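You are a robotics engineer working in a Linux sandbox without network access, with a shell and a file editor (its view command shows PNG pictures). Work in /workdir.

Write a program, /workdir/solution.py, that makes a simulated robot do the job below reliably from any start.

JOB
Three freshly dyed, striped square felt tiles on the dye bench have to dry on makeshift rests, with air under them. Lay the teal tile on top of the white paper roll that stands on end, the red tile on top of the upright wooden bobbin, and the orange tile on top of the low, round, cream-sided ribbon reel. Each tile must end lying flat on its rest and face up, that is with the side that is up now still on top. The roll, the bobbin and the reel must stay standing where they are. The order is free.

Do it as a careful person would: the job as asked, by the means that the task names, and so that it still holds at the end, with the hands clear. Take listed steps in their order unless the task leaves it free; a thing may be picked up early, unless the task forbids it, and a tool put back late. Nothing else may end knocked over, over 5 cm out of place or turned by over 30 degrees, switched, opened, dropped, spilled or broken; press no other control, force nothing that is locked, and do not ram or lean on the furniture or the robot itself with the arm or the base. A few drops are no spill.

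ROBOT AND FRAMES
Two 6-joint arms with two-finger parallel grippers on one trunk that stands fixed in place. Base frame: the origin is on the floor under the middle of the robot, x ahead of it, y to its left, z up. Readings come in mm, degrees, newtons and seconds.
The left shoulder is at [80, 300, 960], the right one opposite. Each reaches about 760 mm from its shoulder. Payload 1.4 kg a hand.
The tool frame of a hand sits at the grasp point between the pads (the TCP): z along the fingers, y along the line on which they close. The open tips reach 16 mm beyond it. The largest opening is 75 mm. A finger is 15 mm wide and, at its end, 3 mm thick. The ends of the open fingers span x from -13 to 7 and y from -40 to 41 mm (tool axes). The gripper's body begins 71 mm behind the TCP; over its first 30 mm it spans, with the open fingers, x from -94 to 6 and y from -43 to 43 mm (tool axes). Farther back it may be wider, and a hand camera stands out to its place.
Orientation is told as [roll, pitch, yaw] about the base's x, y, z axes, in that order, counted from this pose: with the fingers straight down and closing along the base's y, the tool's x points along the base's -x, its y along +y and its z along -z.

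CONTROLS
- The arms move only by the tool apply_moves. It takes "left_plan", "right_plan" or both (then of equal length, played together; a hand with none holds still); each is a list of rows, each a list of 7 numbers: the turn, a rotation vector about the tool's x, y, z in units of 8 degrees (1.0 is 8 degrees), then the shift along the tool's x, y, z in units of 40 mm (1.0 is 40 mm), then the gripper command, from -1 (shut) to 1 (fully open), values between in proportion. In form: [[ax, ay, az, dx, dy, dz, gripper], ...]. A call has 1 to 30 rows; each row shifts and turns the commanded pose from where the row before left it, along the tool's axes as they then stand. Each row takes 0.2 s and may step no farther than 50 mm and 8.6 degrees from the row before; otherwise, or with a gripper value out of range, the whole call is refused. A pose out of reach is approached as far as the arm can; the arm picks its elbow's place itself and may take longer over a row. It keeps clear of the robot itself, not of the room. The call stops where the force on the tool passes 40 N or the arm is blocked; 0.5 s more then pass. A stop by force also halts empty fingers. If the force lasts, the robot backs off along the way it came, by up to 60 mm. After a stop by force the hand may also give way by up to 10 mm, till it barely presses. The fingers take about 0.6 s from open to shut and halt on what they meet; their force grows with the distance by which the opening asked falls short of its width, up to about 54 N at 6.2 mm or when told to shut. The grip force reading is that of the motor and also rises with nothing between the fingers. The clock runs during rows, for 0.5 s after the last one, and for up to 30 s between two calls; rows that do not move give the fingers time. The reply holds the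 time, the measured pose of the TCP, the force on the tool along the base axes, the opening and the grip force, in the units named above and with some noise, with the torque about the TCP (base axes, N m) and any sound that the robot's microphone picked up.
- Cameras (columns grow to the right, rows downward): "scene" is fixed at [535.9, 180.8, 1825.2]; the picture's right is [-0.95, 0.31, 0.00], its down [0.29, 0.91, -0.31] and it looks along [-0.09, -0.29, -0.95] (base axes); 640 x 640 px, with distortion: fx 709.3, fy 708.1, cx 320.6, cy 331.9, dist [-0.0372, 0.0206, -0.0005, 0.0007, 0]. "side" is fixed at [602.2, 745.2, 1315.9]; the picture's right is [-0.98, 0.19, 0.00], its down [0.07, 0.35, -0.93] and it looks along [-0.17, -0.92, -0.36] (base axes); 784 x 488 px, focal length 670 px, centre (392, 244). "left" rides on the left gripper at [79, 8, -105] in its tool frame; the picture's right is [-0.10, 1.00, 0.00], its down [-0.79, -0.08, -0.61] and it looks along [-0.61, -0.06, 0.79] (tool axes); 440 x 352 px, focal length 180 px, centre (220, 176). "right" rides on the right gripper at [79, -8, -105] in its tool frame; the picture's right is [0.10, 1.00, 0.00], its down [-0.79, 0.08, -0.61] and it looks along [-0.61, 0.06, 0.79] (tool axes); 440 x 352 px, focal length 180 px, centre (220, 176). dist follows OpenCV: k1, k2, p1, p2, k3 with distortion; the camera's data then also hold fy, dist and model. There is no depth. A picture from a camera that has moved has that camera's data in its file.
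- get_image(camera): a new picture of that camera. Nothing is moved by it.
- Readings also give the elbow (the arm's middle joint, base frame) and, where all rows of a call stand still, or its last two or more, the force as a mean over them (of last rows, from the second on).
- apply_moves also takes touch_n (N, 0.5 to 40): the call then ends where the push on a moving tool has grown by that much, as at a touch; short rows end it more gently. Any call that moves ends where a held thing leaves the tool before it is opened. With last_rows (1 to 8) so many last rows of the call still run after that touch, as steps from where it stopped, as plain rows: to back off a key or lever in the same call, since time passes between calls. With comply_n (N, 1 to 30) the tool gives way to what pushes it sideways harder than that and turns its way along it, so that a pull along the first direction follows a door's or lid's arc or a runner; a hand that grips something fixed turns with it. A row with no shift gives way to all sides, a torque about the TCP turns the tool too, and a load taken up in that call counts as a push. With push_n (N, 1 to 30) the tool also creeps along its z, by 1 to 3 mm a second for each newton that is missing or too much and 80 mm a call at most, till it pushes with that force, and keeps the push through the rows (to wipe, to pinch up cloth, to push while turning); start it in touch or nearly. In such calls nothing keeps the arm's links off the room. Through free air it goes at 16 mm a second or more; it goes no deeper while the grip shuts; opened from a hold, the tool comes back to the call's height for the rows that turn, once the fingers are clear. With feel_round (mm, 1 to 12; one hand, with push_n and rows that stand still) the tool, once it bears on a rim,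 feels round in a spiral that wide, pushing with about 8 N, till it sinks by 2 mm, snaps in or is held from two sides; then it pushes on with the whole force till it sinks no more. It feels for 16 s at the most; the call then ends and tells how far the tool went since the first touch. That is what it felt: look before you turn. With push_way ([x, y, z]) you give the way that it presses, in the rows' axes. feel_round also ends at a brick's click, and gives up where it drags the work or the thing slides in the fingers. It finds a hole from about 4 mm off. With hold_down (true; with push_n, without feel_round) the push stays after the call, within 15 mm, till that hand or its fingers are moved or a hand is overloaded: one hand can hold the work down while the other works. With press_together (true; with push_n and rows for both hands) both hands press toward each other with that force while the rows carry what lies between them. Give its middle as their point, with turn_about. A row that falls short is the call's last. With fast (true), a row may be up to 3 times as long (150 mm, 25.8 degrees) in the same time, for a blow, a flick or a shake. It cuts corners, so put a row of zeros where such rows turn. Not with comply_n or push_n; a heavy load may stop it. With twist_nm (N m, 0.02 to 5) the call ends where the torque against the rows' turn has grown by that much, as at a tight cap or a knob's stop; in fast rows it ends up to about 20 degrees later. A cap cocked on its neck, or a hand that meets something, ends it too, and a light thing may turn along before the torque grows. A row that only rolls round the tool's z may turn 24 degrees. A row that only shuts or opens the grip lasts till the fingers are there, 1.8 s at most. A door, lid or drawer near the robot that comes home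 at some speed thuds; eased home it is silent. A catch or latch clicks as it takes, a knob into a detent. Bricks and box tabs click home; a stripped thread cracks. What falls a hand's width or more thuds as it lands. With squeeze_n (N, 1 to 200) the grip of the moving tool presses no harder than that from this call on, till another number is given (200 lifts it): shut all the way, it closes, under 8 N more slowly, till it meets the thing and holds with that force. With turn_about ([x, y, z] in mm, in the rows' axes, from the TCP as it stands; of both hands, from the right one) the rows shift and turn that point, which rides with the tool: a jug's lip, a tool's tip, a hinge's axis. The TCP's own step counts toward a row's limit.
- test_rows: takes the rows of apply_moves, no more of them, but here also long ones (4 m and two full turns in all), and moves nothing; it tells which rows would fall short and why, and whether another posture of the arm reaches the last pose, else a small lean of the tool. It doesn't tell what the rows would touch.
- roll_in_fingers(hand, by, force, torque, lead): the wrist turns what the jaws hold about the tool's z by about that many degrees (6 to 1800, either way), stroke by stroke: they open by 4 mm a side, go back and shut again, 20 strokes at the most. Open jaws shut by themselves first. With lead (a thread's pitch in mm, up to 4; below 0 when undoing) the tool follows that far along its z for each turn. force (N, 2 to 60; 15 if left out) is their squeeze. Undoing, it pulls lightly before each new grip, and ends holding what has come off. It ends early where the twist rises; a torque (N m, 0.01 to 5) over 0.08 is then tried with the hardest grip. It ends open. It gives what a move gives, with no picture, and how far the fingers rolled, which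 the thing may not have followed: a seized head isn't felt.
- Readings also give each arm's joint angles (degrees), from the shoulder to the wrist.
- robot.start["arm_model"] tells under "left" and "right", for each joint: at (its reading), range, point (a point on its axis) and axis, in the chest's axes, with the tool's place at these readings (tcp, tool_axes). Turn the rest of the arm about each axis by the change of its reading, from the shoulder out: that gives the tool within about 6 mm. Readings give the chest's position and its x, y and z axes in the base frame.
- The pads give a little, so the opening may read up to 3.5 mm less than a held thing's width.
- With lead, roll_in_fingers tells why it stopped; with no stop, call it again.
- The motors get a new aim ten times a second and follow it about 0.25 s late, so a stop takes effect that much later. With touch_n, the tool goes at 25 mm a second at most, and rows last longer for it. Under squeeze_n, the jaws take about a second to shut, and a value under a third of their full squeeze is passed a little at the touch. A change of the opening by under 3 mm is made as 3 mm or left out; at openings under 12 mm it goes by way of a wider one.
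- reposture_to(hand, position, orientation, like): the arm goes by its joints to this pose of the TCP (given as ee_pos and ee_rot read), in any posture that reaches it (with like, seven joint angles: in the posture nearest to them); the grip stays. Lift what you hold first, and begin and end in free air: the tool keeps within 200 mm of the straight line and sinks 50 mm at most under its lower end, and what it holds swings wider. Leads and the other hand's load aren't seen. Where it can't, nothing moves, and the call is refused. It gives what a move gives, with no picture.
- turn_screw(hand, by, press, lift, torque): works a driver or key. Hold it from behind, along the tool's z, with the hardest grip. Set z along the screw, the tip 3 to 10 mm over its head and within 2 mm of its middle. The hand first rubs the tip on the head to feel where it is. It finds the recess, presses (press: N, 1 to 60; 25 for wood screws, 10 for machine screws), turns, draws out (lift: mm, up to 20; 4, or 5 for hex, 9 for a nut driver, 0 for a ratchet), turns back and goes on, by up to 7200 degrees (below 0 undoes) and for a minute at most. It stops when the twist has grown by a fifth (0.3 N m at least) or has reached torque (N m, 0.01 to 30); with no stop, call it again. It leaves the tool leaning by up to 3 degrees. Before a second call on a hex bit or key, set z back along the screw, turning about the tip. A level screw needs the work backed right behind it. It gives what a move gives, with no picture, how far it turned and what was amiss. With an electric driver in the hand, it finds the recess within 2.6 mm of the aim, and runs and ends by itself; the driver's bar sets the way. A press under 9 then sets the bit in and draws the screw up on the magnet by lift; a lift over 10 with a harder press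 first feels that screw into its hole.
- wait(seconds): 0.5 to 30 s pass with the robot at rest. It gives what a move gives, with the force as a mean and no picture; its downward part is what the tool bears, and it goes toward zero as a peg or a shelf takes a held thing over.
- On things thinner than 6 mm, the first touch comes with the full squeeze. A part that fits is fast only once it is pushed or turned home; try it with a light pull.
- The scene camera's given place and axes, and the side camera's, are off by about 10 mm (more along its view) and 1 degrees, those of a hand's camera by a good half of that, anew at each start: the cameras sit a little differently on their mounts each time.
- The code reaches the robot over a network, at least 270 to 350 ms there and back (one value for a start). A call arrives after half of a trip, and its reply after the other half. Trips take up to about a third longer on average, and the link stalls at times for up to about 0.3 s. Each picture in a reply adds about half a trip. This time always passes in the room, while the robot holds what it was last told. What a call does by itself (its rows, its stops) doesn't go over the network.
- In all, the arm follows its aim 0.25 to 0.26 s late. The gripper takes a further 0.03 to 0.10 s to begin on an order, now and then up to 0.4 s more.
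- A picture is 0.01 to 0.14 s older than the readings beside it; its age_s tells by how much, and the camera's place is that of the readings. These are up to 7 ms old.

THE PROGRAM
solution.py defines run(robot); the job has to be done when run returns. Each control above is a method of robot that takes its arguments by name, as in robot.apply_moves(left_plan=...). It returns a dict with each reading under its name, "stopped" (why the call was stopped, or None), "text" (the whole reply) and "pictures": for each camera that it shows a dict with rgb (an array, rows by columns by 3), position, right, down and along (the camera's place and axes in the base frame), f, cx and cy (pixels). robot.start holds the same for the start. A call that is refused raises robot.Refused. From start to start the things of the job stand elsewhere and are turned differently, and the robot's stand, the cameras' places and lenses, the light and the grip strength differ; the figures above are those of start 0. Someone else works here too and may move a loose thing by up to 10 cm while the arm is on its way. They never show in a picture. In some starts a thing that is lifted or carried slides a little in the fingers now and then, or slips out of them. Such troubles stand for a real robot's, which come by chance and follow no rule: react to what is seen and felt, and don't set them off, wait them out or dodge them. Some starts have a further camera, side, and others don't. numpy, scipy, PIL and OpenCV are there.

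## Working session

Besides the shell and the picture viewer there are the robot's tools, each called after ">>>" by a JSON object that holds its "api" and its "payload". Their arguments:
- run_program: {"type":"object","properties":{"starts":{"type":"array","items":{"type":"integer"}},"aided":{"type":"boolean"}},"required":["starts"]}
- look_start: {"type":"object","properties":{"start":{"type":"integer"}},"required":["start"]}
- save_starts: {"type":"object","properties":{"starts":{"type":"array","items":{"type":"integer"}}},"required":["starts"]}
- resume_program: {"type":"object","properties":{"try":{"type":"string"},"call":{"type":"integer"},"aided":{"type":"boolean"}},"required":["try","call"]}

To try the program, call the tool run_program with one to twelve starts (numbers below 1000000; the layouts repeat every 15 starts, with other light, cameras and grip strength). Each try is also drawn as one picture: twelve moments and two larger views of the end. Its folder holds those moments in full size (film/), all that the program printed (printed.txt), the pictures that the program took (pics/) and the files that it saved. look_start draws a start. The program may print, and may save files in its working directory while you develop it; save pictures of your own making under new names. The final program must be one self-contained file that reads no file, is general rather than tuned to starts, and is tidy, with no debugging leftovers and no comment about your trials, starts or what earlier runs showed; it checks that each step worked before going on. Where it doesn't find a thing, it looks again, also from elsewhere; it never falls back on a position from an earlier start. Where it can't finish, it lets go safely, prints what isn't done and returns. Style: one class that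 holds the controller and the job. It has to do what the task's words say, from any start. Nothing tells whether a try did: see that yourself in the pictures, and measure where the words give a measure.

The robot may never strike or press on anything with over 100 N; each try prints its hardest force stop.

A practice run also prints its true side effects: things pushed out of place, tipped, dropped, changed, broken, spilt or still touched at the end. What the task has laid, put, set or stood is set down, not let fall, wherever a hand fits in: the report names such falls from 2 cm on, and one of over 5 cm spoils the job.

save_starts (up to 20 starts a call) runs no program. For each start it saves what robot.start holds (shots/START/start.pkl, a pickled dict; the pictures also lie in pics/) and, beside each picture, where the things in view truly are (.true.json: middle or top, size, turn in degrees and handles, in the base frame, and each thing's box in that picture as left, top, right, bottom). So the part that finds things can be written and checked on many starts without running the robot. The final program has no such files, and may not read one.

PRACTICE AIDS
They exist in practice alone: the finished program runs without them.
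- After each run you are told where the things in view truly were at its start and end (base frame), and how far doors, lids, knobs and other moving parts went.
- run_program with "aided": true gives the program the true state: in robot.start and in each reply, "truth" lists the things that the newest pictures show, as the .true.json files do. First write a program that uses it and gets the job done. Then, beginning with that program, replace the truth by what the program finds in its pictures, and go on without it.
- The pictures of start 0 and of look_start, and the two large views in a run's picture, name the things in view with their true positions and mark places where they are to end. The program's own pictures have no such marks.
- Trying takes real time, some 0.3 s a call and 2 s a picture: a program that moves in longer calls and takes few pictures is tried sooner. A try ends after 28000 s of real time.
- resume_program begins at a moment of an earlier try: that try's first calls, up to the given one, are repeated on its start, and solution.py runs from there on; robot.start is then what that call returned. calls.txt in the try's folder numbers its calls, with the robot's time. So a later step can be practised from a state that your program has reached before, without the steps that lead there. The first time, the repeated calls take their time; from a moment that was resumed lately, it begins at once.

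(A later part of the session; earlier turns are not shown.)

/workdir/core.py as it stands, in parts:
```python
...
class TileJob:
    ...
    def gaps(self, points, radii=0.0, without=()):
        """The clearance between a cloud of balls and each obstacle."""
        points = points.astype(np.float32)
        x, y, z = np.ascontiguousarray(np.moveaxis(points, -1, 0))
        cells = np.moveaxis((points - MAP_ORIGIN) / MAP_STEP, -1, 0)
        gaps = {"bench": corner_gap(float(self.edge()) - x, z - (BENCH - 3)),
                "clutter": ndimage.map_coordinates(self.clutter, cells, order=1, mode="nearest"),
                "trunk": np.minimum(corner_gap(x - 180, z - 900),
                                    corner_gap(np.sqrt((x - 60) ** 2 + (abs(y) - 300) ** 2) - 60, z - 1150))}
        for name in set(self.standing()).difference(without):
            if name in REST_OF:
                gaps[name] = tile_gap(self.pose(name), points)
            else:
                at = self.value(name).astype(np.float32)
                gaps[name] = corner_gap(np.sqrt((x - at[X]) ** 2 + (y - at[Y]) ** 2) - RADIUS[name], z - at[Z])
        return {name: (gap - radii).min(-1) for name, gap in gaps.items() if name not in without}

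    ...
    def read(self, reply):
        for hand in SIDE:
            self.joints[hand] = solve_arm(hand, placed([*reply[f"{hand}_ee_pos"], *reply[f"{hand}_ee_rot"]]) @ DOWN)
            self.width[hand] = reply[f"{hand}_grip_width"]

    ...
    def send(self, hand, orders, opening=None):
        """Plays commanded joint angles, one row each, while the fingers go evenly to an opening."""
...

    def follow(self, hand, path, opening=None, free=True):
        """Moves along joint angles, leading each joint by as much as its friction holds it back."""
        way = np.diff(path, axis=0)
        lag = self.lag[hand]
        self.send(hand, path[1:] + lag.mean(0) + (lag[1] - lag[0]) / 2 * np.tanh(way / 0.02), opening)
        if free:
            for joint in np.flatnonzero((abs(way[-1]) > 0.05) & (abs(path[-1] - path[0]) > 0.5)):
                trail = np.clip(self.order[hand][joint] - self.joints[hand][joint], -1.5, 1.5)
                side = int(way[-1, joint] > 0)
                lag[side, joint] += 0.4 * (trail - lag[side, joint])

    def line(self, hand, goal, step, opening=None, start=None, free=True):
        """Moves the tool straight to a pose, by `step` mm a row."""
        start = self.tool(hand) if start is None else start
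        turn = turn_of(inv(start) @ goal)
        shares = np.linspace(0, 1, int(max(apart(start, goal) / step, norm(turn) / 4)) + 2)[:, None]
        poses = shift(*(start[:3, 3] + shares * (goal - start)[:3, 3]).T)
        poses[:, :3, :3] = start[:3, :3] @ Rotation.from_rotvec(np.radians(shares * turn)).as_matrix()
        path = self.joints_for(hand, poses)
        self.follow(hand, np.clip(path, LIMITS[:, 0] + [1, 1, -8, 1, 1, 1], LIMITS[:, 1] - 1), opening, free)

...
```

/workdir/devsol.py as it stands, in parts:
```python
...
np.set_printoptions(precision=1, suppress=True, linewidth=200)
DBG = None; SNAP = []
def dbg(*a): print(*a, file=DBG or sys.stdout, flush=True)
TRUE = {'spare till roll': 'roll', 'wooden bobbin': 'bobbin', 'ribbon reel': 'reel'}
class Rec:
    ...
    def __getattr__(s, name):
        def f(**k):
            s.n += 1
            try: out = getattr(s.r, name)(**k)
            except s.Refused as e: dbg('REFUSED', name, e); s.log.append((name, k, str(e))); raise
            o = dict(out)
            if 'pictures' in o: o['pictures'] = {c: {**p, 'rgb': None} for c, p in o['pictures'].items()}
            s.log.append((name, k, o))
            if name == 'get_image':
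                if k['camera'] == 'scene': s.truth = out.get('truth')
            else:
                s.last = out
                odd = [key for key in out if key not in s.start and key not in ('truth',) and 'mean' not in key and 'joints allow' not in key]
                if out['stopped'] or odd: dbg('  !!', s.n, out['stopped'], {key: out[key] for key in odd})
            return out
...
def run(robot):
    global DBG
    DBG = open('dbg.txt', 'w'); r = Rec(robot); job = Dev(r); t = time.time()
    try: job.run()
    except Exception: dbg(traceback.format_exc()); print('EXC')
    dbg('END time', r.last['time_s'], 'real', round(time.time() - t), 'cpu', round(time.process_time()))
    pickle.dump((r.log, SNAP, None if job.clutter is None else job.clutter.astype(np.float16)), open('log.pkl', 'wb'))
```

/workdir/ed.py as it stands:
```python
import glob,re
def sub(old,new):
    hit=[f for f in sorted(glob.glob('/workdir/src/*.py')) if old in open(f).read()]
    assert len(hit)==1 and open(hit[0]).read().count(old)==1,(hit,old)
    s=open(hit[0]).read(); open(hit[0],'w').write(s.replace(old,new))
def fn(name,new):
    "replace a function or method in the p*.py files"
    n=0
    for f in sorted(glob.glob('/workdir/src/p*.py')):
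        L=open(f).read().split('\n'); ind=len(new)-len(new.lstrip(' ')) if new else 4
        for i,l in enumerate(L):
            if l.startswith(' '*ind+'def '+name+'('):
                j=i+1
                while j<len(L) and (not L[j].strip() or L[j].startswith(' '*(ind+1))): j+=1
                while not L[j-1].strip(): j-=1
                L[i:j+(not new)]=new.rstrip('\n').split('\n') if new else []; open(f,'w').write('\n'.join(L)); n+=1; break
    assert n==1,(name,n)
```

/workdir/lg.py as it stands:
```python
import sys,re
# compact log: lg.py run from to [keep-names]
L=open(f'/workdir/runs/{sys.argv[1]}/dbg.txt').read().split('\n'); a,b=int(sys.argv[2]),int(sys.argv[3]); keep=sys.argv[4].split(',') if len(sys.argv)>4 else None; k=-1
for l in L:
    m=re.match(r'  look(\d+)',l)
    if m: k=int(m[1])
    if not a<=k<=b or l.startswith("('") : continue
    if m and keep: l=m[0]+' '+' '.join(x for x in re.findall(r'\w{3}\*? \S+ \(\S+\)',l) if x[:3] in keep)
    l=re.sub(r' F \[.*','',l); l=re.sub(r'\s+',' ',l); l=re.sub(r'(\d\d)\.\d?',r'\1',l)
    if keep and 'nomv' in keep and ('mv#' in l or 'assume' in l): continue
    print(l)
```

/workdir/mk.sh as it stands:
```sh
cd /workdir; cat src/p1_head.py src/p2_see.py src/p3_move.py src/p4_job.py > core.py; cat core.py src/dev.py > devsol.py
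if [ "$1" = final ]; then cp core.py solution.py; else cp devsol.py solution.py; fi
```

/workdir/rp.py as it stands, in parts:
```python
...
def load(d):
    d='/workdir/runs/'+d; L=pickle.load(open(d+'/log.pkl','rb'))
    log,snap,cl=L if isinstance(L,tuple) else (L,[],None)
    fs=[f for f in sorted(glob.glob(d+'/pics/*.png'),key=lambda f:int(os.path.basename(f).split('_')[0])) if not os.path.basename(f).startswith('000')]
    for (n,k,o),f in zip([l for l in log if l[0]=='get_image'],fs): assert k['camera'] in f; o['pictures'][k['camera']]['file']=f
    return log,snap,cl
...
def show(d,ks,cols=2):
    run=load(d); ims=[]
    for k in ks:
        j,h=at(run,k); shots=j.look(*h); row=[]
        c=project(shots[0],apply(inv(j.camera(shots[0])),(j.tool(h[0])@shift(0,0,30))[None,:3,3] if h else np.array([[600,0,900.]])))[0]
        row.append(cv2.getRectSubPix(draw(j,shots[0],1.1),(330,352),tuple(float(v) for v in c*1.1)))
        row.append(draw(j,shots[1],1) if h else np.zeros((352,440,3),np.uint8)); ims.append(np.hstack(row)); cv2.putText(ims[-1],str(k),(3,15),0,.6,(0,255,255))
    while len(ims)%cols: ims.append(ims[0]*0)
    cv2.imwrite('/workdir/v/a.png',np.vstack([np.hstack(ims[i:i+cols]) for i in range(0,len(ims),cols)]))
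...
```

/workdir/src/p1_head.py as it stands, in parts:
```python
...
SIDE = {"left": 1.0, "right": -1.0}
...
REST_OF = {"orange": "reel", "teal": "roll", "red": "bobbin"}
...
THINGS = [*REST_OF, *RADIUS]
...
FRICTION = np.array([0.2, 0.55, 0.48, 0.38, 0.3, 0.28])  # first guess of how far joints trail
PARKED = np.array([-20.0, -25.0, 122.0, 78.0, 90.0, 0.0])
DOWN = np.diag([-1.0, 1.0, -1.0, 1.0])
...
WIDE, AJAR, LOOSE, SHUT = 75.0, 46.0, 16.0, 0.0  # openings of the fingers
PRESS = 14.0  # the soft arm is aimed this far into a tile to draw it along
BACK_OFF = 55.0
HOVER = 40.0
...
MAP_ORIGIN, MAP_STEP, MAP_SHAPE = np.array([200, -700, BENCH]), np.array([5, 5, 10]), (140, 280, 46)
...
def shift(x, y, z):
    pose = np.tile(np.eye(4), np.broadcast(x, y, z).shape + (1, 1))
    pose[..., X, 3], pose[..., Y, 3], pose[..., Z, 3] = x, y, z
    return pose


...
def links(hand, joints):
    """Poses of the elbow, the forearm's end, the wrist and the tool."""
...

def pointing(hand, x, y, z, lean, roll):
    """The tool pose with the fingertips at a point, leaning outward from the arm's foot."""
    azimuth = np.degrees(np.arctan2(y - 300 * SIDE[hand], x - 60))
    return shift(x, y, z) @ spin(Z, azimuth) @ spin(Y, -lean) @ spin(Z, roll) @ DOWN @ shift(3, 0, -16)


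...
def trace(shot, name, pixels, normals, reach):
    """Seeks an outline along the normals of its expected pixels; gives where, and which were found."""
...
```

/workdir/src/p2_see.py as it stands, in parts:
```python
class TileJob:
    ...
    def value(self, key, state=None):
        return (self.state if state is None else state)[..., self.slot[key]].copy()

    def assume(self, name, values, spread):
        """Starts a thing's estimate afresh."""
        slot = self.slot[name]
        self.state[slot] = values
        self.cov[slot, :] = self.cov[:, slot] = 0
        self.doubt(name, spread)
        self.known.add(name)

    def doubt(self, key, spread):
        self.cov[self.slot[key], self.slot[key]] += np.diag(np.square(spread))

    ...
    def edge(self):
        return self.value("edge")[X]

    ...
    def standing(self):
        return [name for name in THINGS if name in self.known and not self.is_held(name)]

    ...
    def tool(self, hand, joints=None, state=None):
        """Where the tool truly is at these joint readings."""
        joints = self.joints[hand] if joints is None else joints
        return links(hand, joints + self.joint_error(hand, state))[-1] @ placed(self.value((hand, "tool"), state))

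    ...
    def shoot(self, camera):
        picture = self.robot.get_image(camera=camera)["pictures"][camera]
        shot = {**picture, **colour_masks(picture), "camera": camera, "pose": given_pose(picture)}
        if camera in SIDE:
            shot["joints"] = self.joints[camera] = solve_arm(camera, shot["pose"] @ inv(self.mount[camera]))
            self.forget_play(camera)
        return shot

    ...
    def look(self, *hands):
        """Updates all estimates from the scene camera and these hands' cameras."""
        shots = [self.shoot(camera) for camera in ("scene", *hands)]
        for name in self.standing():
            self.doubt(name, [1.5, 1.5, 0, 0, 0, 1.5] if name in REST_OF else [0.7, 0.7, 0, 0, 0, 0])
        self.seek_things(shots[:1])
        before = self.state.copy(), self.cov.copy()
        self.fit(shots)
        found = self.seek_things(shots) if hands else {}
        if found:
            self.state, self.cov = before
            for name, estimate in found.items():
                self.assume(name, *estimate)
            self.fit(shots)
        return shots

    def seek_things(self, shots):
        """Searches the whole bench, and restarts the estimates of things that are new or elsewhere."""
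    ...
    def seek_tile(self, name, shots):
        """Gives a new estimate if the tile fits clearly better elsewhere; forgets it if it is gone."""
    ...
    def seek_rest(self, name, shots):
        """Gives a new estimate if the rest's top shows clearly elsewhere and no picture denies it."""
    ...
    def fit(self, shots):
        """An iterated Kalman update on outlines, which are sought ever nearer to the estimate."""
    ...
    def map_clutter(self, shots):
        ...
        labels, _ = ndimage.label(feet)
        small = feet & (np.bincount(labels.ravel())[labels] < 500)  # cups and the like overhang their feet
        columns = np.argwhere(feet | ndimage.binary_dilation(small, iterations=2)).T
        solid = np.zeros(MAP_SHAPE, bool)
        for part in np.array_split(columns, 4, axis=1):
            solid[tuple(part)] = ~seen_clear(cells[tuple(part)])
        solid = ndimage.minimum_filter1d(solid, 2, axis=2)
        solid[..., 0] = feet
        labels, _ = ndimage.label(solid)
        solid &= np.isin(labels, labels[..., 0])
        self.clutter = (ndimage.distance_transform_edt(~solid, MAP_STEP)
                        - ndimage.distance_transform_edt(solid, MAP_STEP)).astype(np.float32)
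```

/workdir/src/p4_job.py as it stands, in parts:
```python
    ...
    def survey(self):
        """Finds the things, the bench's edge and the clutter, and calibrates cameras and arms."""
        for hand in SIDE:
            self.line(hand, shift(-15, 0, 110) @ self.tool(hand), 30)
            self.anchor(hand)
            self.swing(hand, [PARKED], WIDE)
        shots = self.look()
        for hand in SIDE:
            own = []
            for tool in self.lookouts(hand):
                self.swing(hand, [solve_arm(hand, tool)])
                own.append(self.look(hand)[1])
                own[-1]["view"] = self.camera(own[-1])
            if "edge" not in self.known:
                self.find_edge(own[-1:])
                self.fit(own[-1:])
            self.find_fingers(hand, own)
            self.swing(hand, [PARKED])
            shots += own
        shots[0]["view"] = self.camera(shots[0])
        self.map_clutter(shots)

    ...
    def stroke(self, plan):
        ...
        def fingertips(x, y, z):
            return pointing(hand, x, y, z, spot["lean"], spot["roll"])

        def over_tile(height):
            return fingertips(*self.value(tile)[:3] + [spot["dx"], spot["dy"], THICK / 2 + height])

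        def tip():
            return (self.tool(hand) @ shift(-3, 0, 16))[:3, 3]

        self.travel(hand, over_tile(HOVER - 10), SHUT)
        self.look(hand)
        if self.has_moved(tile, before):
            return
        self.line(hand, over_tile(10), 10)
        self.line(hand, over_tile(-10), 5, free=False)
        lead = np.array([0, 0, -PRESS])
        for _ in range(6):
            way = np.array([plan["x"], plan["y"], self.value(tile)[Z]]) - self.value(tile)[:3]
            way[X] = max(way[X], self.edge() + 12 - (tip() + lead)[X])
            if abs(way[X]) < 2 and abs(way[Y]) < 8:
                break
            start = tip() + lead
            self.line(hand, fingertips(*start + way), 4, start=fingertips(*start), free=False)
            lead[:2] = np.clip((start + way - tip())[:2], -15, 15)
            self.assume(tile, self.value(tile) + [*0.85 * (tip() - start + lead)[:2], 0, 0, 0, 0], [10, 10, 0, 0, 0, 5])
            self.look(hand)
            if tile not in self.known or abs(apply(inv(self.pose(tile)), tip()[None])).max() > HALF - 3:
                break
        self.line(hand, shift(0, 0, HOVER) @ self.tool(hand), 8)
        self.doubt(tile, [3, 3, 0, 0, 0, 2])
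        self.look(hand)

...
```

```bash
cd /workdir && cat > e.py <<'E'
from ed import *
sub('PRESS = 14.0  # the soft arm is aimed this far into a tile to draw it along\n','PRESS, PULL = 5.0, 2.6  # newtons with which the fingertips press on a tile and draw it along\n')
sub('PARKED = ','STIFFNESS = np.array([1400, 1400, 1400, 175, 175, 175])  # N mm a degree\nPARKED = ')
sub('''    def follow(self, hand, path, opening=None, free=True):
        """Moves along joint angles, leading each joint by as much as its friction holds it back."""
        way = np.diff(path, axis=0)
        lag = self.lag[hand]
        self.send(hand, path[1:] + lag.mean(0) + (lag[1] - lag[0]) / 2 * np.tanh(way / 0.02), opening)
        if free:
''','''    def follow(self, hand, path, opening=None, push=None):
        """Moves along joint angles. The soft joints are led by what their friction and a `push` take."""
        way, lag = np.diff(path, axis=0), self.lag[hand]
        orders = path[1:] + lag.mean(0) + (lag[1] - lag[0]) / 2 * np.tanh(way / 0.02)
        if push is not None:
            tips = tip_of(links(hand, path[1:, None] + 0.1 * np.eye(7, 6))[-1])
            orders += np.degrees((tips[:, :6] - tips[:, 6:]) / 0.1) @ push / STIFFNESS
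        self.send(hand, orders, opening)
        if push is None:
''')
sub('start=None, free=True)','start=None, push=None)')
sub('LIMITS[:, 1] - 1), opening, free)','LIMITS[:, 1] - 1), opening, push)')
sub('''opening=None, free=True):
        super().follow(hand, path, opening, free)''','''opening=None, push=None):
        super().follow(hand, path, opening, push)''')
sub('def pointing(','''def tip_of(tool):
    return (tool @ shift(-3, 0, 16))[..., :3, 3]


def pointing(''')
sub('return (self.tool(hand) @ shift(-3, 0, 16))[:3, 3]','return tip_of(self.tool(hand))')
s=open('src/p4_job.py').read()
a=s.index('        self.line(hand, over_tile(-10), 5, free=False)'); b=s.index('            if tile not in self.known or abs(apply')
s=s[:a]+'''        self.line(hand, over_tile(-10), 5, push=np.zeros(3))
        trail = np.zeros(3)
        for _ in range(5):
            way, start = np.array([*[plan["x"], plan["y"]] - self.value(tile)[:2], 0]), tip()
            way[X] = max(way[X], self.edge() + 10 - start[X])
            if -3 < way[X] < 4 and abs(way[Y]) < 8:
                break
            goal = start + trail + way * (1 if norm(way) < 20 else 1 - 4 / norm(way))
            self.line(hand, fingertips(*goal), 4, start=fingertips(*start + trail),
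                      push=PULL * way / norm(way) - [0, 0, PRESS])
            trail = np.clip(goal - tip(), -12, 12) * [1, 1, 0]
            self.assume(tile, self.value(tile) + [*0.85 * (tip() - start)[:2], 0, 0, 0, 0], [10, 10, 0, 0, 0, 5])
            self.look(hand)
'''+s[b:]
s=s.replace('self.look(hand)[1]','self.look(*["scene"] * (len(own) == 2), hand)[-1]').replace('self.look(hand)','self.look("scene", hand)').replace('self.look()','self.look("scene")')
open('src/p4_job.py','w').write(s)
sub('''        self.line(hand, shift(0, 0, HOVER) @ self.tool(hand), 8)
        self.doubt(tile, [3, 3, 0, 0, 0, 2])
''','''        self.line(hand, fingertips(*tip() + [0, 0, HOVER]), 8)
        self.doubt(tile, [3, 3, 0, 0, 0, 2])
''')
fn('look','''    def look(self, *cameras):
        """Updates all estimates from new pictures of these cameras."""
        shots = [self.shoot(camera) for camera in cameras]
        for name in self.standing():
            self.doubt(name, [1.5, 1.5, 0, 0, 0, 1.5] if name in REST_OF else [0.7, 0.7, 0, 0, 0, 0])
        unsure = THINGS
        if cameras[0] == "scene":  # it stands still, so what has shifted in its picture has moved
            self.seek_things([name for name in THINGS if not self.shows(shots[0], name)], shots[:1])
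        before = self.state.copy(), self.cov.copy()
        self.fit(shots)
        if cameras[-1] in SIDE:
            found = self.seek_things([name for name in THINGS if not self.shows(shots[0], name)], shots)
            if found:
                self.state, self.cov = before
                for name, estimate in found.items():
                    self.assume(name, *estimate)
                self.fit(shots)
        return shots

    def shows(self, shot, name):
        """Whether most of a thing's outline is in the picture where it is expected."""
        outline = self.outline(shot, name) if name in self.known else None
        return outline is not None and trace(shot, name, *outline[1:], 3)[1].mean() > 0.7
'''.replace('        unsure = THINGS\n',''))
fn('seek_things','''    def seek_things(self, names, shots):
        """Searches the bench, and restarts the estimates of those things that are new or elsewhere."""
        found = {}
        for name in names:
            estimate = self.seek_tile(name, shots) if name in REST_OF else self.seek_rest(name, shots)
            if estimate:
                found[name] = estimate
                self.assume(name, *estimate)
        return found
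''')
sub('''        labels, _ = ndimage.label(solid)
        solid &= np.isin(labels, labels[..., 0])
''','''        foot = np.minimum(solid.argmax(2), 4)[..., None]
        solid &= np.logical_and.accumulate(solid | (np.arange(MAP_SHAPE[Z]) < foot), 2)
''')
sub('- 60, z - 1150)','- 55, z - 1010)')
sub("            try: out = getattr(s.r, name)(**k)","            t0 = time.time()\n            try: out = getattr(s.r, name)(**k); TIMES.setdefault(k.get('camera', name), []).append(time.time() - t0)")
sub("SNAP = []\n","SNAP = []; TIMES = {}\n")
sub("round(time.process_time()))","round(time.process_time()), {k: (len(v), round(sum(v))) for k, v in TIMES.items()})")
E
python3 e.py && sh mk.sh && sed -i 's/j.tool(h\[0\])/j.tool(h[-1])/; s/if h else/if h[-1] in SIDE else/g; s/draw(j,shots\[1\],1)/draw(j,shots[-1],1)/' rp.py
```

```text
(no output)
```

>>> {"api": "run_program", "payload": {"starts": [0,13,4], "aided": true}}

```text
start 0: the program ran to its end; ended at 532 s after 334 calls; force stops 0; side effects: none; picture: runs/013_start0/film.png
truly, at the start (base frame, mm): felted coaster middle [450.0, -217.0, 883.0], turned -99.0 degrees; spare till roll middle [693.0, -109.0, 905.0], turned 25.0 degrees; felted coaster middle [437.0, -53.0, 883.0], turned -100.0 degrees; wooden bobbin middle [613.0, -121.0, 915.0], turned -160.0 degrees; felted coaster middle [443.0, 116.0, 883.0], turned 133.0 degrees; ribbon reel middle [594.0, 90.0, 893.0], turned -145.0 degrees; wool skein middle [460.0, 450.0, 900.0], turned 90.0 degrees; wool skein middle [525.0, 450.0, 900.0], turned 90.0 degrees; sponge middle [470.0, -550.0, 896.0]; indigo vat start key middle [606.0, 275.0, 929.0], slid to -0.0 (shut 0.0, open 6.0); dye bench undyed drawer middle [580.0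, 300.0, 743.0], slid to 0.0 (shut 0.0, open 328.0); indigo vat power switch middle [605.0, 470.0, 929.0], turned to -12.0 degrees (shut -12.0, open 12.0); drying cabinet door middle [587.0, -425.0, 1093.0], turned to 0.0 degrees (shut 0.0, open 105.0); dye bench indigo drawer middle [580.0, 300.0, 618.0], slid to 0.0 (shut 0.0, open 328.0); indigo vat middle [720.0, 370.0, 965.0], turned -90.0 degrees
truly, at the end (base frame, mm): felted coaster middle [697.0, -107.0, 933.0], turned -169.0 degrees; spare till roll middle [693.0, -109.0, 905.0], turned 25.0 degrees; felted coaster middle [437.0, -53.0, 883.0], turned -100.0 degrees; wooden bobbin middle [613.0, -121.0, 915.0], turned -160.0 degrees; felted coaster middle [583.0, 96.0, 909.0], turned 88.0 degrees; ribbon reel middle [584.0, 95.0, 893.0], turned -153.0 degrees; sponge middle [470.0, -550.0, 896.0]; drying cabinet door middle [587.0, -425.0, 1093.0], turned to 0.0 degrees (shut 0.0, open 105.0); indigo vat start key middle [606.0, 275.0, 929.0], slid to -0.0 (shut 0.0, open 6.0)
truly, parts that move: indigo vat start key slides from 0 (shut) to 6 (open) mm: -0 at the start, -0 to -0 on the way, -0 at the end; dye bench undyed drawer slides from 0 (shut) to 328 (open) mm: 0 at the start, 0 to 0 on the way, 0 at the end; indigo vat power switch turns from -12 (shut) to 12 (open) degrees: -12 at the start, -12 to -12 on the way, -12 at the end; drying cabinet door turns from 0 (shut) to 105 (open) degrees: 0 at the start, 0 to 0 on the way, 0 at the end; dye bench indigo drawer slides from 0 (shut) to 328 (open) mm: 0 at the start, 0 to 0 on the way, 0 at the end; indigo vat lid turns from 0 (shut) to 95 (open) degrees: -0 at the start, -0 to -0 on the way, -0 at the end
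The teal tile: it could not be brought over its rest.
The teal tile: it could not be brought over its rest.
The teal tile: it could not be brought over its rest.
The red tile: it could not be brought over its rest.
Not done: the red tile does not lie on the bobbin.

start 13: the program ran to its end; ended at 317 s after 164 calls; force stops 0; side effects: none; picture: runs/013_start13/film.png
truly, at the start (base frame, mm): felted coaster middle [427.0, -244.0, 883.0], turned -92.0 degrees; spare till roll middle [617.0, -147.0, 905.0], turned -39.0 degrees; felted coaster middle [493.0, -56.0, 883.0], turned -130.0 degrees; wooden bobbin middle [690.0, -155.0, 915.0], turned -96.0 degrees; felted coaster middle [471.0, 224.0, 883.0], turned -6.0 degrees; ribbon reel middle [686.0, 67.0, 893.0], turned 146.0 degrees; wool skein middle [460.0, 450.0, 900.0], turned 90.0 degrees; wool skein middle [525.0, 450.0, 900.0], turned 90.0 degrees; sponge middle [470.0, -550.0, 896.0]; indigo vat start key middle [606.0, 275.0, 929.0], slid to -0.0 (shut 0.0, open 6.0); dye bench undyed drawer middle [580.0, 300.0, 743.0], slid to 0.0 (shut 0.0, open 328.0); indigo vat power switch middle [605.0, 470.0, 929.0], turned to -12.0 degrees (shut -12.0, open 12.0); drying cabinet door middle [587.0, -425.0, 1093.0], turned to 0.0 degrees (shut 0.0, open 105.0); dye bench indigo drawer middle [580.0, 300.0, 618.0], slid to 0.0 (shut 0.0, open 328.0); indigo vat middle [720.0, 370.0, 965.0], turned -90.0 degrees
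truly, at the end (base frame, mm): felted coaster middle [597.0, -141.0, 933.0], turned -18.0 degrees; spare till roll middle [617.0, -147.0, 905.0], turned -39.0 degrees; felted coaster middle [693.0, -151.0, 953.0], turned 149.0 degrees; wooden bobbin middle [690.0, -155.0, 915.0], turned -96.0 degrees; felted coaster middle [685.0, 65.0, 909.0], turned -69.0 degrees; ribbon reel middle [686.0, 67.0, 893.0], turned 146.0 degrees; mordant cup middle [790.0, -70.0, 925.0], turned 90.0 degrees; white dye cup middle [820.0, -190.0, 918.0], turned 90.0 degrees; measuring jug middle [860.0, 50.0, 952.0], turned 180.0 degrees; teaspoon middle [920.0, -150.0, 887.0], turned 90.0 degrees; indigo vat start key middle [606.0, 275.0, 929.0], slid to -0.0 (shut 0.0, open 6.0); sponge middle [470.0, -550.0, 896.0]; drying cabinet door middle [587.0, -425.0, 1093.0], turned to 0.0 degrees (shut 0.0, open 105.0); indigo vat middle [720.0, 370.0, 965.0], turned -90.0 degrees; indigo vat lid middle [749.0, 370.0, 1057.0], turned to -0.0 degrees (shut 0.0, open 95.0)
truly, parts that move: indigo vat start key slides from 0 (shut) to 6 (open) mm: -0 at the start, -0 to -0 on the way, -0 at the end; dye bench undyed drawer slides from 0 (shut) to 328 (open) mm: 0 at the start, 0 to 0 on the way, 0 at the end; indigo vat power switch turns from -12 (shut) to 12 (open) degrees: -12 at the start, -12 to -12 on the way, -12 at the end; drying cabinet door turns from 0 (shut) to 105 (open) degrees: 0 at the start, 0 to 0 on the way, 0 at the end; dye bench indigo drawer slides from 0 (shut) to 328 (open) mm: 0 at the start, 0 to 0 on the way, 0 at the end; indigo vat lid turns from 0 (shut) to 95 (open) degrees: -0 at the start, -0 to -0 on the way, -0 at the end; dye bench cochineal drawer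 slides from 0 (shut) to 328 (open) mm: 0 at the start, 0 to 0 on the way, 0 at the end
EXC

start 4: the program ran to its end; ended at 210 s after 126 calls; force stops 0; side effects: mug rug is still touched; picture: runs/013_start4/film.png
truly, at the start (base frame, mm): felted coaster middle [458.0, -266.0, 883.0], turned 169.0 degrees; spare till roll middle [591.0, -154.0, 905.0], turned 36.0 degrees; felted coaster middle [436.0, -100.0, 883.0], turned 160.0 degrees; wooden bobbin middle [640.0, -5.0, 915.0], turned -138.0 degrees; felted coaster middle [481.0, 254.0, 883.0], turned -102.0 degrees; ribbon reel middle [622.0, 89.0, 893.0], turned -179.0 degrees; wool skein middle [460.0, 500.0, 900.0], turned 90.0 degrees; sponge middle [470.0, -500.0, 896.0]; wool skein middle [525.0, 500.0, 900.0], turned 90.0 degrees; indigo vat start key middle [606.0, 325.0, 929.0], slid to -0.0 (shut 0.0, open 6.0); dye bench undyed drawer middle [580.0, 350.0, 743.0], slid to 0.0 (shut 0.0, open 328.0); drying cabinet door middle [587.0, -375.0, 1093.0], turned to 0.0 degrees (shut 0.0, open 105.0); indigo vat power switch middle [605.0, 520.0, 929.0], turned to -12.0 degrees (shut -12.0, open 12.0); dye bench indigo drawer middle [580.0, 350.0, 618.0], slid to 0.0 (shut 0.0, open 328.0); indigo vat middle [720.0, 420.0, 965.0], turned -90.0 degrees
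truly, at the end (base frame, mm): felted coaster middle [417.0, -260.0, 941.0], turned 166.0 degrees; spare till roll middle [591.0, -154.0, 905.0], turned 36.0 degrees; felted coaster middle [436.0, -100.0, 883.0], turned 160.0 degrees; wooden bobbin middle [640.0, -5.0, 915.0], turned -138.0 degrees; felted coaster middle [620.0, 89.0, 909.0], turned -167.0 degrees; ribbon reel middle [622.0, 89.0, 893.0], turned -179.0 degrees; sponge middle [470.0, -500.0, 896.0]; drying cabinet door middle [587.0, -375.0, 1093.0], turned to 0.0 degrees (shut 0.0, open 105.0); wool skein middle [460.0, 500.0, 900.0], turned 90.0 degrees; indigo vat start key middle [606.0, 325.0, 929.0], slid to -0.0 (shut 0.0, open 6.0)
truly, parts that move: indigo vat start key slides from 0 (shut) to 6 (open) mm: -0 at the start, -0 to -0 on the way, -0 at the end; dye bench undyed drawer slides from 0 (shut) to 328 (open) mm: 0 at the start, 0 to 0 on the way, 0 at the end; drying cabinet door turns from 0 (shut) to 105 (open) degrees: 0 at the start, 0 to 0 on the way, 0 at the end; indigo vat power switch turns from -12 (shut) to 12 (open) degrees: -12 at the start, -12 to -12 on the way, -12 at the end; dye bench indigo drawer slides from 0 (shut) to 328 (open) mm: 0 at the start, 0 to 0 on the way, 0 at the end; indigo vat lid turns from 0 (shut) to 95 (open) degrees: -0 at the start, -0 to -0 on the way, -0 at the end; drying cabinet start key slides from 0 (shut) to 6 (open) mm: -0 at the start, -0 to -0 on the way, -0 at the end; drying cabinet power switch turns from -12 (shut) to 12 (open) degrees: -12 at the start, -12 to -12 on the way, -12 at the end
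The teal tile: there is no clear way for the right arm.
The teal tile: there is no clear way for the right arm.
The teal tile: there is no clear way for the right arm.
The red tile: there is no clear way for the right arm.
The red tile: there is no clear way for the right arm.
The red tile: there is no clear way for the right arm.
EXC
```

```bash
cd /workdir; tail -qn1 runs/013*/dbg.txt
```

```text
END time 531.1 real 1156 cpu 88 {'apply_moves': (196, 880), 'reposture_to': (10, 21), 'scene': (65, 93), 'left': (13, 12), 'right': (50, 64)}
END time 315.4 real 539 cpu 43 {'apply_moves': (91, 413), 'reposture_to': (2, 3), 'scene': (34, 42), 'left': (19, 21), 'right': (18, 18)}
END time 209.2 real 338 cpu 26 {'apply_moves': (53, 207), 'reposture_to': (14, 32), 'scene': (31, 44), 'left': (7, 7), 'right': (21, 23)}
```

```bash
cd /workdir && python3 lg.py 013_start0 6 17 ora,ree | tail -n +5; echo ...; python3 lg.py 013_start0 24 31 tea,rol
```

```text
PLAN orange left 1 x=411 y=115 turn=42 ahead=61 beside=-3.7 pinch_heading=0.6 pinch_tilt=25 lay_heading=-38 lay_tilt=18 off_x=-1.5 off_y=0.9 release=31 veer=-7.1 cost=13 2.7s
STROKE 0.13886421124238685 dx=15 dy=-0.0 lean=6.8 roll=-11 left
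 mv#24 l n17 to [456 118 931] err [-0.1 -1.2 0.5] w 0.0
 look7 ora 2,-0 (0.9) ree 1,0 (0.9)
 mv#27 l n4 to [456 118 911] err [-1.1 0.5 -0.1] w 0.0
 mv#28 l n5 to [456 118 891] err [-0.9 0.2 9.5] w 0.0
 mv#29 l n9 to [425 118 901 ] err [ 4.2 -1. 0.5] w 0.0
 assume orange [423 115 883 0. -0. 43]
 look8 ora 1,0 (0.7) ree 1,0 (1.0)
 mv#32 l n5 to [414 117 902] err [ 3.6 -0.3 -0.2] w 0.0
 assume orange [413 116 883 0. -0. 42]
 look9 ora 1,0 (0.7) ree 1,0 (1.0)
 mv#35 l n7 to [418 117 942] err [ 1.3 0.5 -1. ] w 0.0
 look10 ora 2,0 (0.8) ree 1,1 (1.0)
PLAN orange left 1 x=411 y=117 turn=41 ahead=61 beside=-4.6 pinch_heading=0.3 pinch_tilt=26 lay_heading=-34 lay_tilt=18 off_x=-1.9 off_y=0.6 release=30 veer=22 cost=13 0.6s
 mv#38 l n18 to [295 121 923 ] err [ 0.1 0.8 -2.1] w 46
 look11 ora 2,0 (0.9) ree 1,1 (1.0)
 mv#41 l n5 to [295 121 883 ] err [-0.6 0.5 -1.4] w 46
 look12 ora 2,0 (0.8) ree 1,1 (1.0)
 mv#44 l n10 to [350 121 883 ] err [0.6 0.3 0.2] w 46
 mv#45 l n15 to [366 121 948] err [ 0.2 -0.7 0.7] w 15
 assume orange [61 -4.6 0. 0. 0. 42 ]
 mv#47 l n3 to [366 121 968] err [ 0. -0.5 -1.4] w 3.4
 look13 ora* 2,1 (0.8) ree 1,1 (1.0)
 mv#50 l n18 to [543 128 984] err [-1.9 0.7 -5.2] w 3.4
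 look14 ora* 1,1 (0.9) ree 1,1 (0.5)
 mv#53 l n5 to [542 129 956] err [-0. 0. -0.9] w 3.4
 look15 ora* 1,0,-1 (0.9) ree 1,1 (0.2)
 mv#56 l n5 to [541 129 944] err [ 0.3 -0.6 -0.6] w 3.4
 assume orange [592 92 909 0. 0. 7.1]
 mv#58 l n13 to [536 133 909 ] err [ 0. -0.3 2.5] w 30
 mv#59 l n2 to [536 133 909 ] err [-0.3 -1.8 1.6] w 30
 mv#60 l n13 to [482 144 909 ] err [0.2 0.3 0.5] w 30
 mv#61 l n5 to [482 144 949 ] err [ 0.2 -0.4 1. ] w 30
 look16 ora 1,1,-2 (1.0) ree 1,2 (0.0)
PLAN teal right 1 x=405 y=-215 turn=-50 ahead=61 beside=-15 pinch_heading=42 pinch_tilt=27 lay_heading=-28 lay_tilt=8.6 off_x=4.2 off_y=2.7 release=46 veer=-9.6 cost=17 2.9s
STROKE 0.19604963724972618 dx=18 dy=-0.5 lean=5.4 roll=2.2 right
 mv#65 l n31 to [184 352 985] err [0.9 0.3 1.9] w 30
 mv#66 r n15 to [ 466 -218 931] err [ 0.5 -1.3 0.8] w 0.0
 look17 ora 1,1 (1.0) ree 1,2 (0.0)
 mv#69 r n4 to [ 465 -218 911] err [-1.2 -0.4 -2.3] w 0.0
 mv#70 r n5 to [ 465 -218 891] err [ 0.1 -0.6 8. ] w 0.0
 mv#71 r n12 to [ 423 -218 899] err [3.8 0.4 1.1] w 0.0
 assume teal [ 418 -215 883 -0. -0. -8.5]
...
 look24 tea* 2,-1,-3 (0.7) rol 0,0 (0.6)
 mv#96 r n2 to [644 -63 982] err [ 1. -1.3 -0.1] w 3.4
 mv#97 r n5 to [644 -63 956] err [ 1.7 -0.3 20] w 3.4
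 mv#98 r n4 to [644 -63 956] err [ 2.7 -1.5 19] w 3.4
 mv#99 r n4 to [644 -63 956] err [ 1.9 0.5 18] w 3.4
 look25 tea* 1,-1,-2 (0.7) rol 0,0 (0.6)
 mv#102 r n5 to [644 -62 956] err [ 1.9 -1.1 20] w 3.6
 mv#103 r n4 to [644 -62 956] err [ 2. -1.6 20] w 3.6
 mv#104 r n4 to [644 -62 956] err [ 2.3 -0.6 20] w 3.6
 look26 tea* 1,-0,-2 (0.8) rol 1,1 (0.6)
 mv#107 r n5 to [645 -62 956] err [ 3.6 -1.8 21] w 3.4
 mv#108 r n5 to [645 -62 956] err [ 2.2 -0.1 21] w 3.4
 mv#109 r n5 to [645 -62 956] err [ 2.6 -1.3 20] w 3.6
 look27 tea* 1,-1,-1 (0.7) rol 1,0 (0.6)
 mv#112 r n3 to [645 -62 978] err [ 2.4 -0.5 7.6] w 3.6
 mv#113 r n6 to [645 -62 956] err [ 1.8 0.7 22] w 3.6
 mv#114 r n5 to [645 -62 956] err [ 3.4 -0.3 22] w 3.4
 mv#115 r n5 to [645 -62 956] err [ 2.3 0.6 21] w 3.4
 look28 tea* 1,0 (0.7) rol 2,0 (0.6)
 mv#118 r n3 to [644 -62 979] err [ 1.4 -0.5 6.9] w 3.6
 mv#119 r n6 to [644 -62 956] err [ 0.3 0.1 22] w 3.6
 mv#120 r n5 to [644 -62 956] err [ 3.9 -0.7 23] w 3.4
 mv#121 r n5 to [644 -62 956] err [ 2.7 1.1 22] w 3.6
 look29 tea* 1,0 (0.7) rol 2,-0 (0.6)
 mv#124 r n3 to [645 -62 979] err [ 2. -0.3 7.4] w 3.6
 mv#125 r n6 to [645 -62 956] err [ 0.3 -0. 22] w 3.6
 mv#126 r n5 to [645 -62 956] err [ 3. -0.1 24 ] w 3.4
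 mv#127 r n5 to [645 -62 956] err [ 2.8 -0.2 22] w 3.4
 look30 tea* 1,-0 (0.7) rol 2,-0 (0.6)
 mv#130 r n3 to [645 -63 979] err [2.3 0.4 7. ] w 3.6
 mv#131 r n6 to [645 -63 956] err [ 0.5 1.7 22] w 3.6
 mv#132 r n5 to [645 -63 956] err [ 3.2 1.1 23] w 3.4
 mv#133 r n5 to [645 -63 956] err [ 3. 0.8 22] w 3.6
 look31 tea* 1,-2,1 (0.7) rol 2,-0 (0.0)
```

```bash
cd /workdir && python3 rp.py 013_start0 14 15 24 25 >/dev/null; cat > tt.py <<'E'
from rp import *
# truth changes over a run
log,snap,_=load(sys.argv[1]); last={}; idx={i:k for k,(i,_,_) in enumerate(snap)}
for i,(n,k,o) in enumerate(log):
    if n=='get_image' and k['camera']=='scene':
        T=o['truth']; T=T['things'] if isinstance(T,dict) else T; c=0; out=[]
        for a in T:
            nm=TRUE.get(a['name'])
            if a['name']=='felted coaster': nm=['teal','red','orange'][c]; c+=1
            if nm and (len(sys.argv)<3 or nm in sys.argv[2]):
                v=[int(x) for x in (*a['centre'],a['yaw'],a['tilt'])]
                if last.get(nm,v)!=v: out.append(f'{nm} {v}')
                last[nm]=v
        if out: print(idx.get(i),*out)
E
python3 tt.py 013_start0 reel,bobbin,orange; grep PLAN runs/013_start0/dbg.txt | sed -n 4p; python3 tt.py 013_start13 teal,red; grep PLAN runs/013_start13/dbg.txt | tail -3;  tail -12 runs/013_start13/dbg.txt | head -10
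```

```text
8 orange [424, 117, 883, 133, 0]
9 orange [411, 117, 883, 132, 0]
10 orange [410, 117, 883, 132, 0]
13 orange [426, 118, 936, 129, 26]
14 orange [594, 91, 955, 96, 20]
15 orange [595, 90, 934, 96, 19]
16 orange [592, 90, 909, 96, 0]
67 orange [583, 96, 909, 88, 0] reel [584, 95, 893, -153, 0]
PLAN teal right 1 x=405.2 y=-216.4 turn=-49.3 ahead=60.9 beside=-14.5 pinch_heading=42.1 pinch_tilt=27.6 lay_heading=-30.2 lay_tilt=7.3 off_x=4.0 off_y=2.8 release=41.3 veer=-8.3 cost=17.9 0.6s
18 teal [413, -245, 883, -92, 0]
19 teal [404, -245, 883, -91, 0]
20 teal [401, -244, 883, -91, 0]
21 teal [400, -244, 883, -91, 0]
24 teal [401, -249, 921, -90, 20]
25 teal [602, -150, 984, -18, 8]
26 teal [600, -142, 956, -18, 8]
27 teal [597, -141, 933, -18, 0]
29 red [421, -57, 883, -126, 0]
30 red [408, -55, 883, -125, 0]
34 red [423, -50, 939, -122, 27]
35 red [695, -154, 1005, 149, 9]
36 red [692, -154, 973, 148, 9]
37 red [693, -151, 953, 149, 0]
PLAN teal left 1 x=402.0 y=-245.3 turn=83.8 ahead=37.1 beside=39.5 pinch_heading=-84.9 pinch_tilt=18.7 lay_heading=-13.1 lay_tilt=9.0 off_x=-9.7 off_y=4.2 release=40.4 veer=48.7 cost=19.0 0.6s
PLAN red left 1 x=409.1 y=-55.7 turn=-58.0 ahead=60.2 beside=-17.8 pinch_heading=18.3 pinch_tilt=29.6 lay_heading=-65.5 lay_tilt=12.4 off_x=0.8 off_y=1.5 release=39.9 veer=21.8 cost=11.0 3.9s
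PLAN red left 1 x=409.2 y=-56.5 turn=-49.1 ahead=59.5 beside=-13.4 pinch_heading=13.7 pinch_tilt=26.5 lay_heading=-68.8 lay_tilt=11.4 off_x=0.2 off_y=1.5 release=40.3 veer=22.4 cost=10.7 0.6s
         ~~~~~~~^^
  File "solution.py", line 1080, in run
    self.park(hand)
    ~~~~~~~~~^^^^^^
  File "solution.py", line 778, in park
    self.swing(hand, self.route(hand, self.tool(hand, PARKED), self.opening[hand]))
                     ~~~~~~~~~~^^^^^^^^^^^^^^^^^^^^^^^^^^^^^^^^^^^^^^^^^^^^^^^^^^^
  File "solution.py", line 773, in route
    raise Setback(f"there is no clear way for the {hand} arm")
<run_path>.Setback: there is no clear way for the left arm
```

View /workdir/v/a.png

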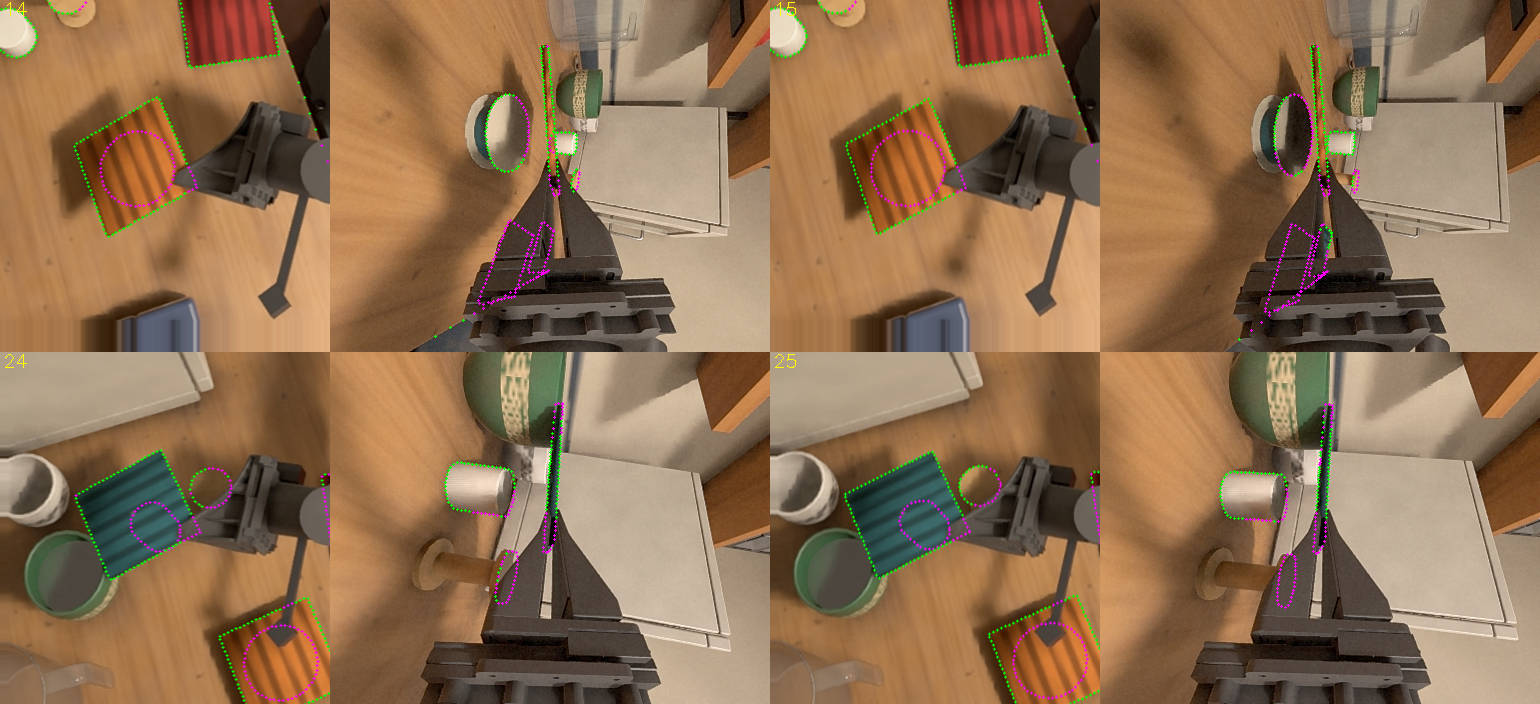

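```bash
cd /workdir && python3 lg.py 013_start13 23 27 tea,rol,bob | grep -v "PLAN\|STROKE" | head -24; python3 rp.py 013_start13 25 26 27 37 >/dev/null;  grep PLAN runs/013_start4/dbg.txt | tail -1
```

```text
 look23 tea 2,-2 (1.0) rol 2,-1 (1.0) bob 2,-1 (0.8)
 mv#94 l n9 to [ 359 -212 883 ] err [3.2 0.6 3.4] w 44
 mv#95 l n2 to [ 359 -212 883 ] err [ 0.3 -0.7 0. ] w 44
 mv#96 l n9 to [ 360 -218 919] err [ 0.9 0.8 -7.3] w 15
 assume teal [37 39 0. 0. 0. 83]
 mv#98 l n4 to [ 360 -218 939] err [ 0.8 1.1 -4.9] w 3.4
 look24 tea* 0,-4,-7 (0.8) rol 2,-1 (1.0) bob 2,-2 (0.9)
 mv#102 l n32 to [ 559 -177 984] err [ 0.7 1.1 -1.6] w 3.4
 assume roll [ 605 -142 930 0. 0. 0. ]
 assume roll [ 605 -142 930 0. 0. 0. ]
 look25 tea* 3,-2,-4 (1.0) rol -7,2 (1.0) bob 3,-2 (0.7)
 mv#105 l n3 to [ 550 -172 986] err [ 1. 0.4 -11] w 3.4
 mv#106 l n4 to [ 550 -172 956] err [-1.1 -1.4 -2.8] w 3.4
 mv#107 l n2 to [ 550 -172 956] err [ 1.4 1.7 -1.9] w 3.4
 mv#108 l n2 to [ 550 -172 956] err [ 0.7 -1.9 4.1] w 3.4
 look26 tea* 3,-3,-4 (0.9) rol -8,2 (0.4) bob 3,-2 (1.0)
 mv#111 l n6 to [ 548 -172 944] err [1.2 0.3 2.8] w 3.4
 assume teal [ 598 -144 933 0. 0. 72]
 mv#113 l n6 to [ 547 -171 933 ] err [1.4 0.8 1.4] w 41
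 mv#114 l n2 to [ 547 -171 933 ] err [1. 0.6 1. ] w 41
 mv#115 l n13 to [ 492 -164 933 ] err [ 0.3 0.8 -2.9] w 41
 mv#116 l n5 to [ 492 -164 973 ] err [1.3 0.2 1. ] w 41
 look27 tea 3,-1 (1.0) rol -8,2 (0.0) bob 3,-2 (1.0)
 mv#120 l n33 to [188 346 989] err [0.6 0.5 1.4] w 41
PLAN teal right 1 x=402.3 y=-271.1 turn=-39.2 ahead=59.9 beside=-1.5 pinch_heading=28.6 pinch_tilt=27.1 lay_heading=41.5 lay_tilt=9.5 off_x=-0.8 off_y=2.7 release=42.1 veer=-21.9 cost=9.3 0.6s
```

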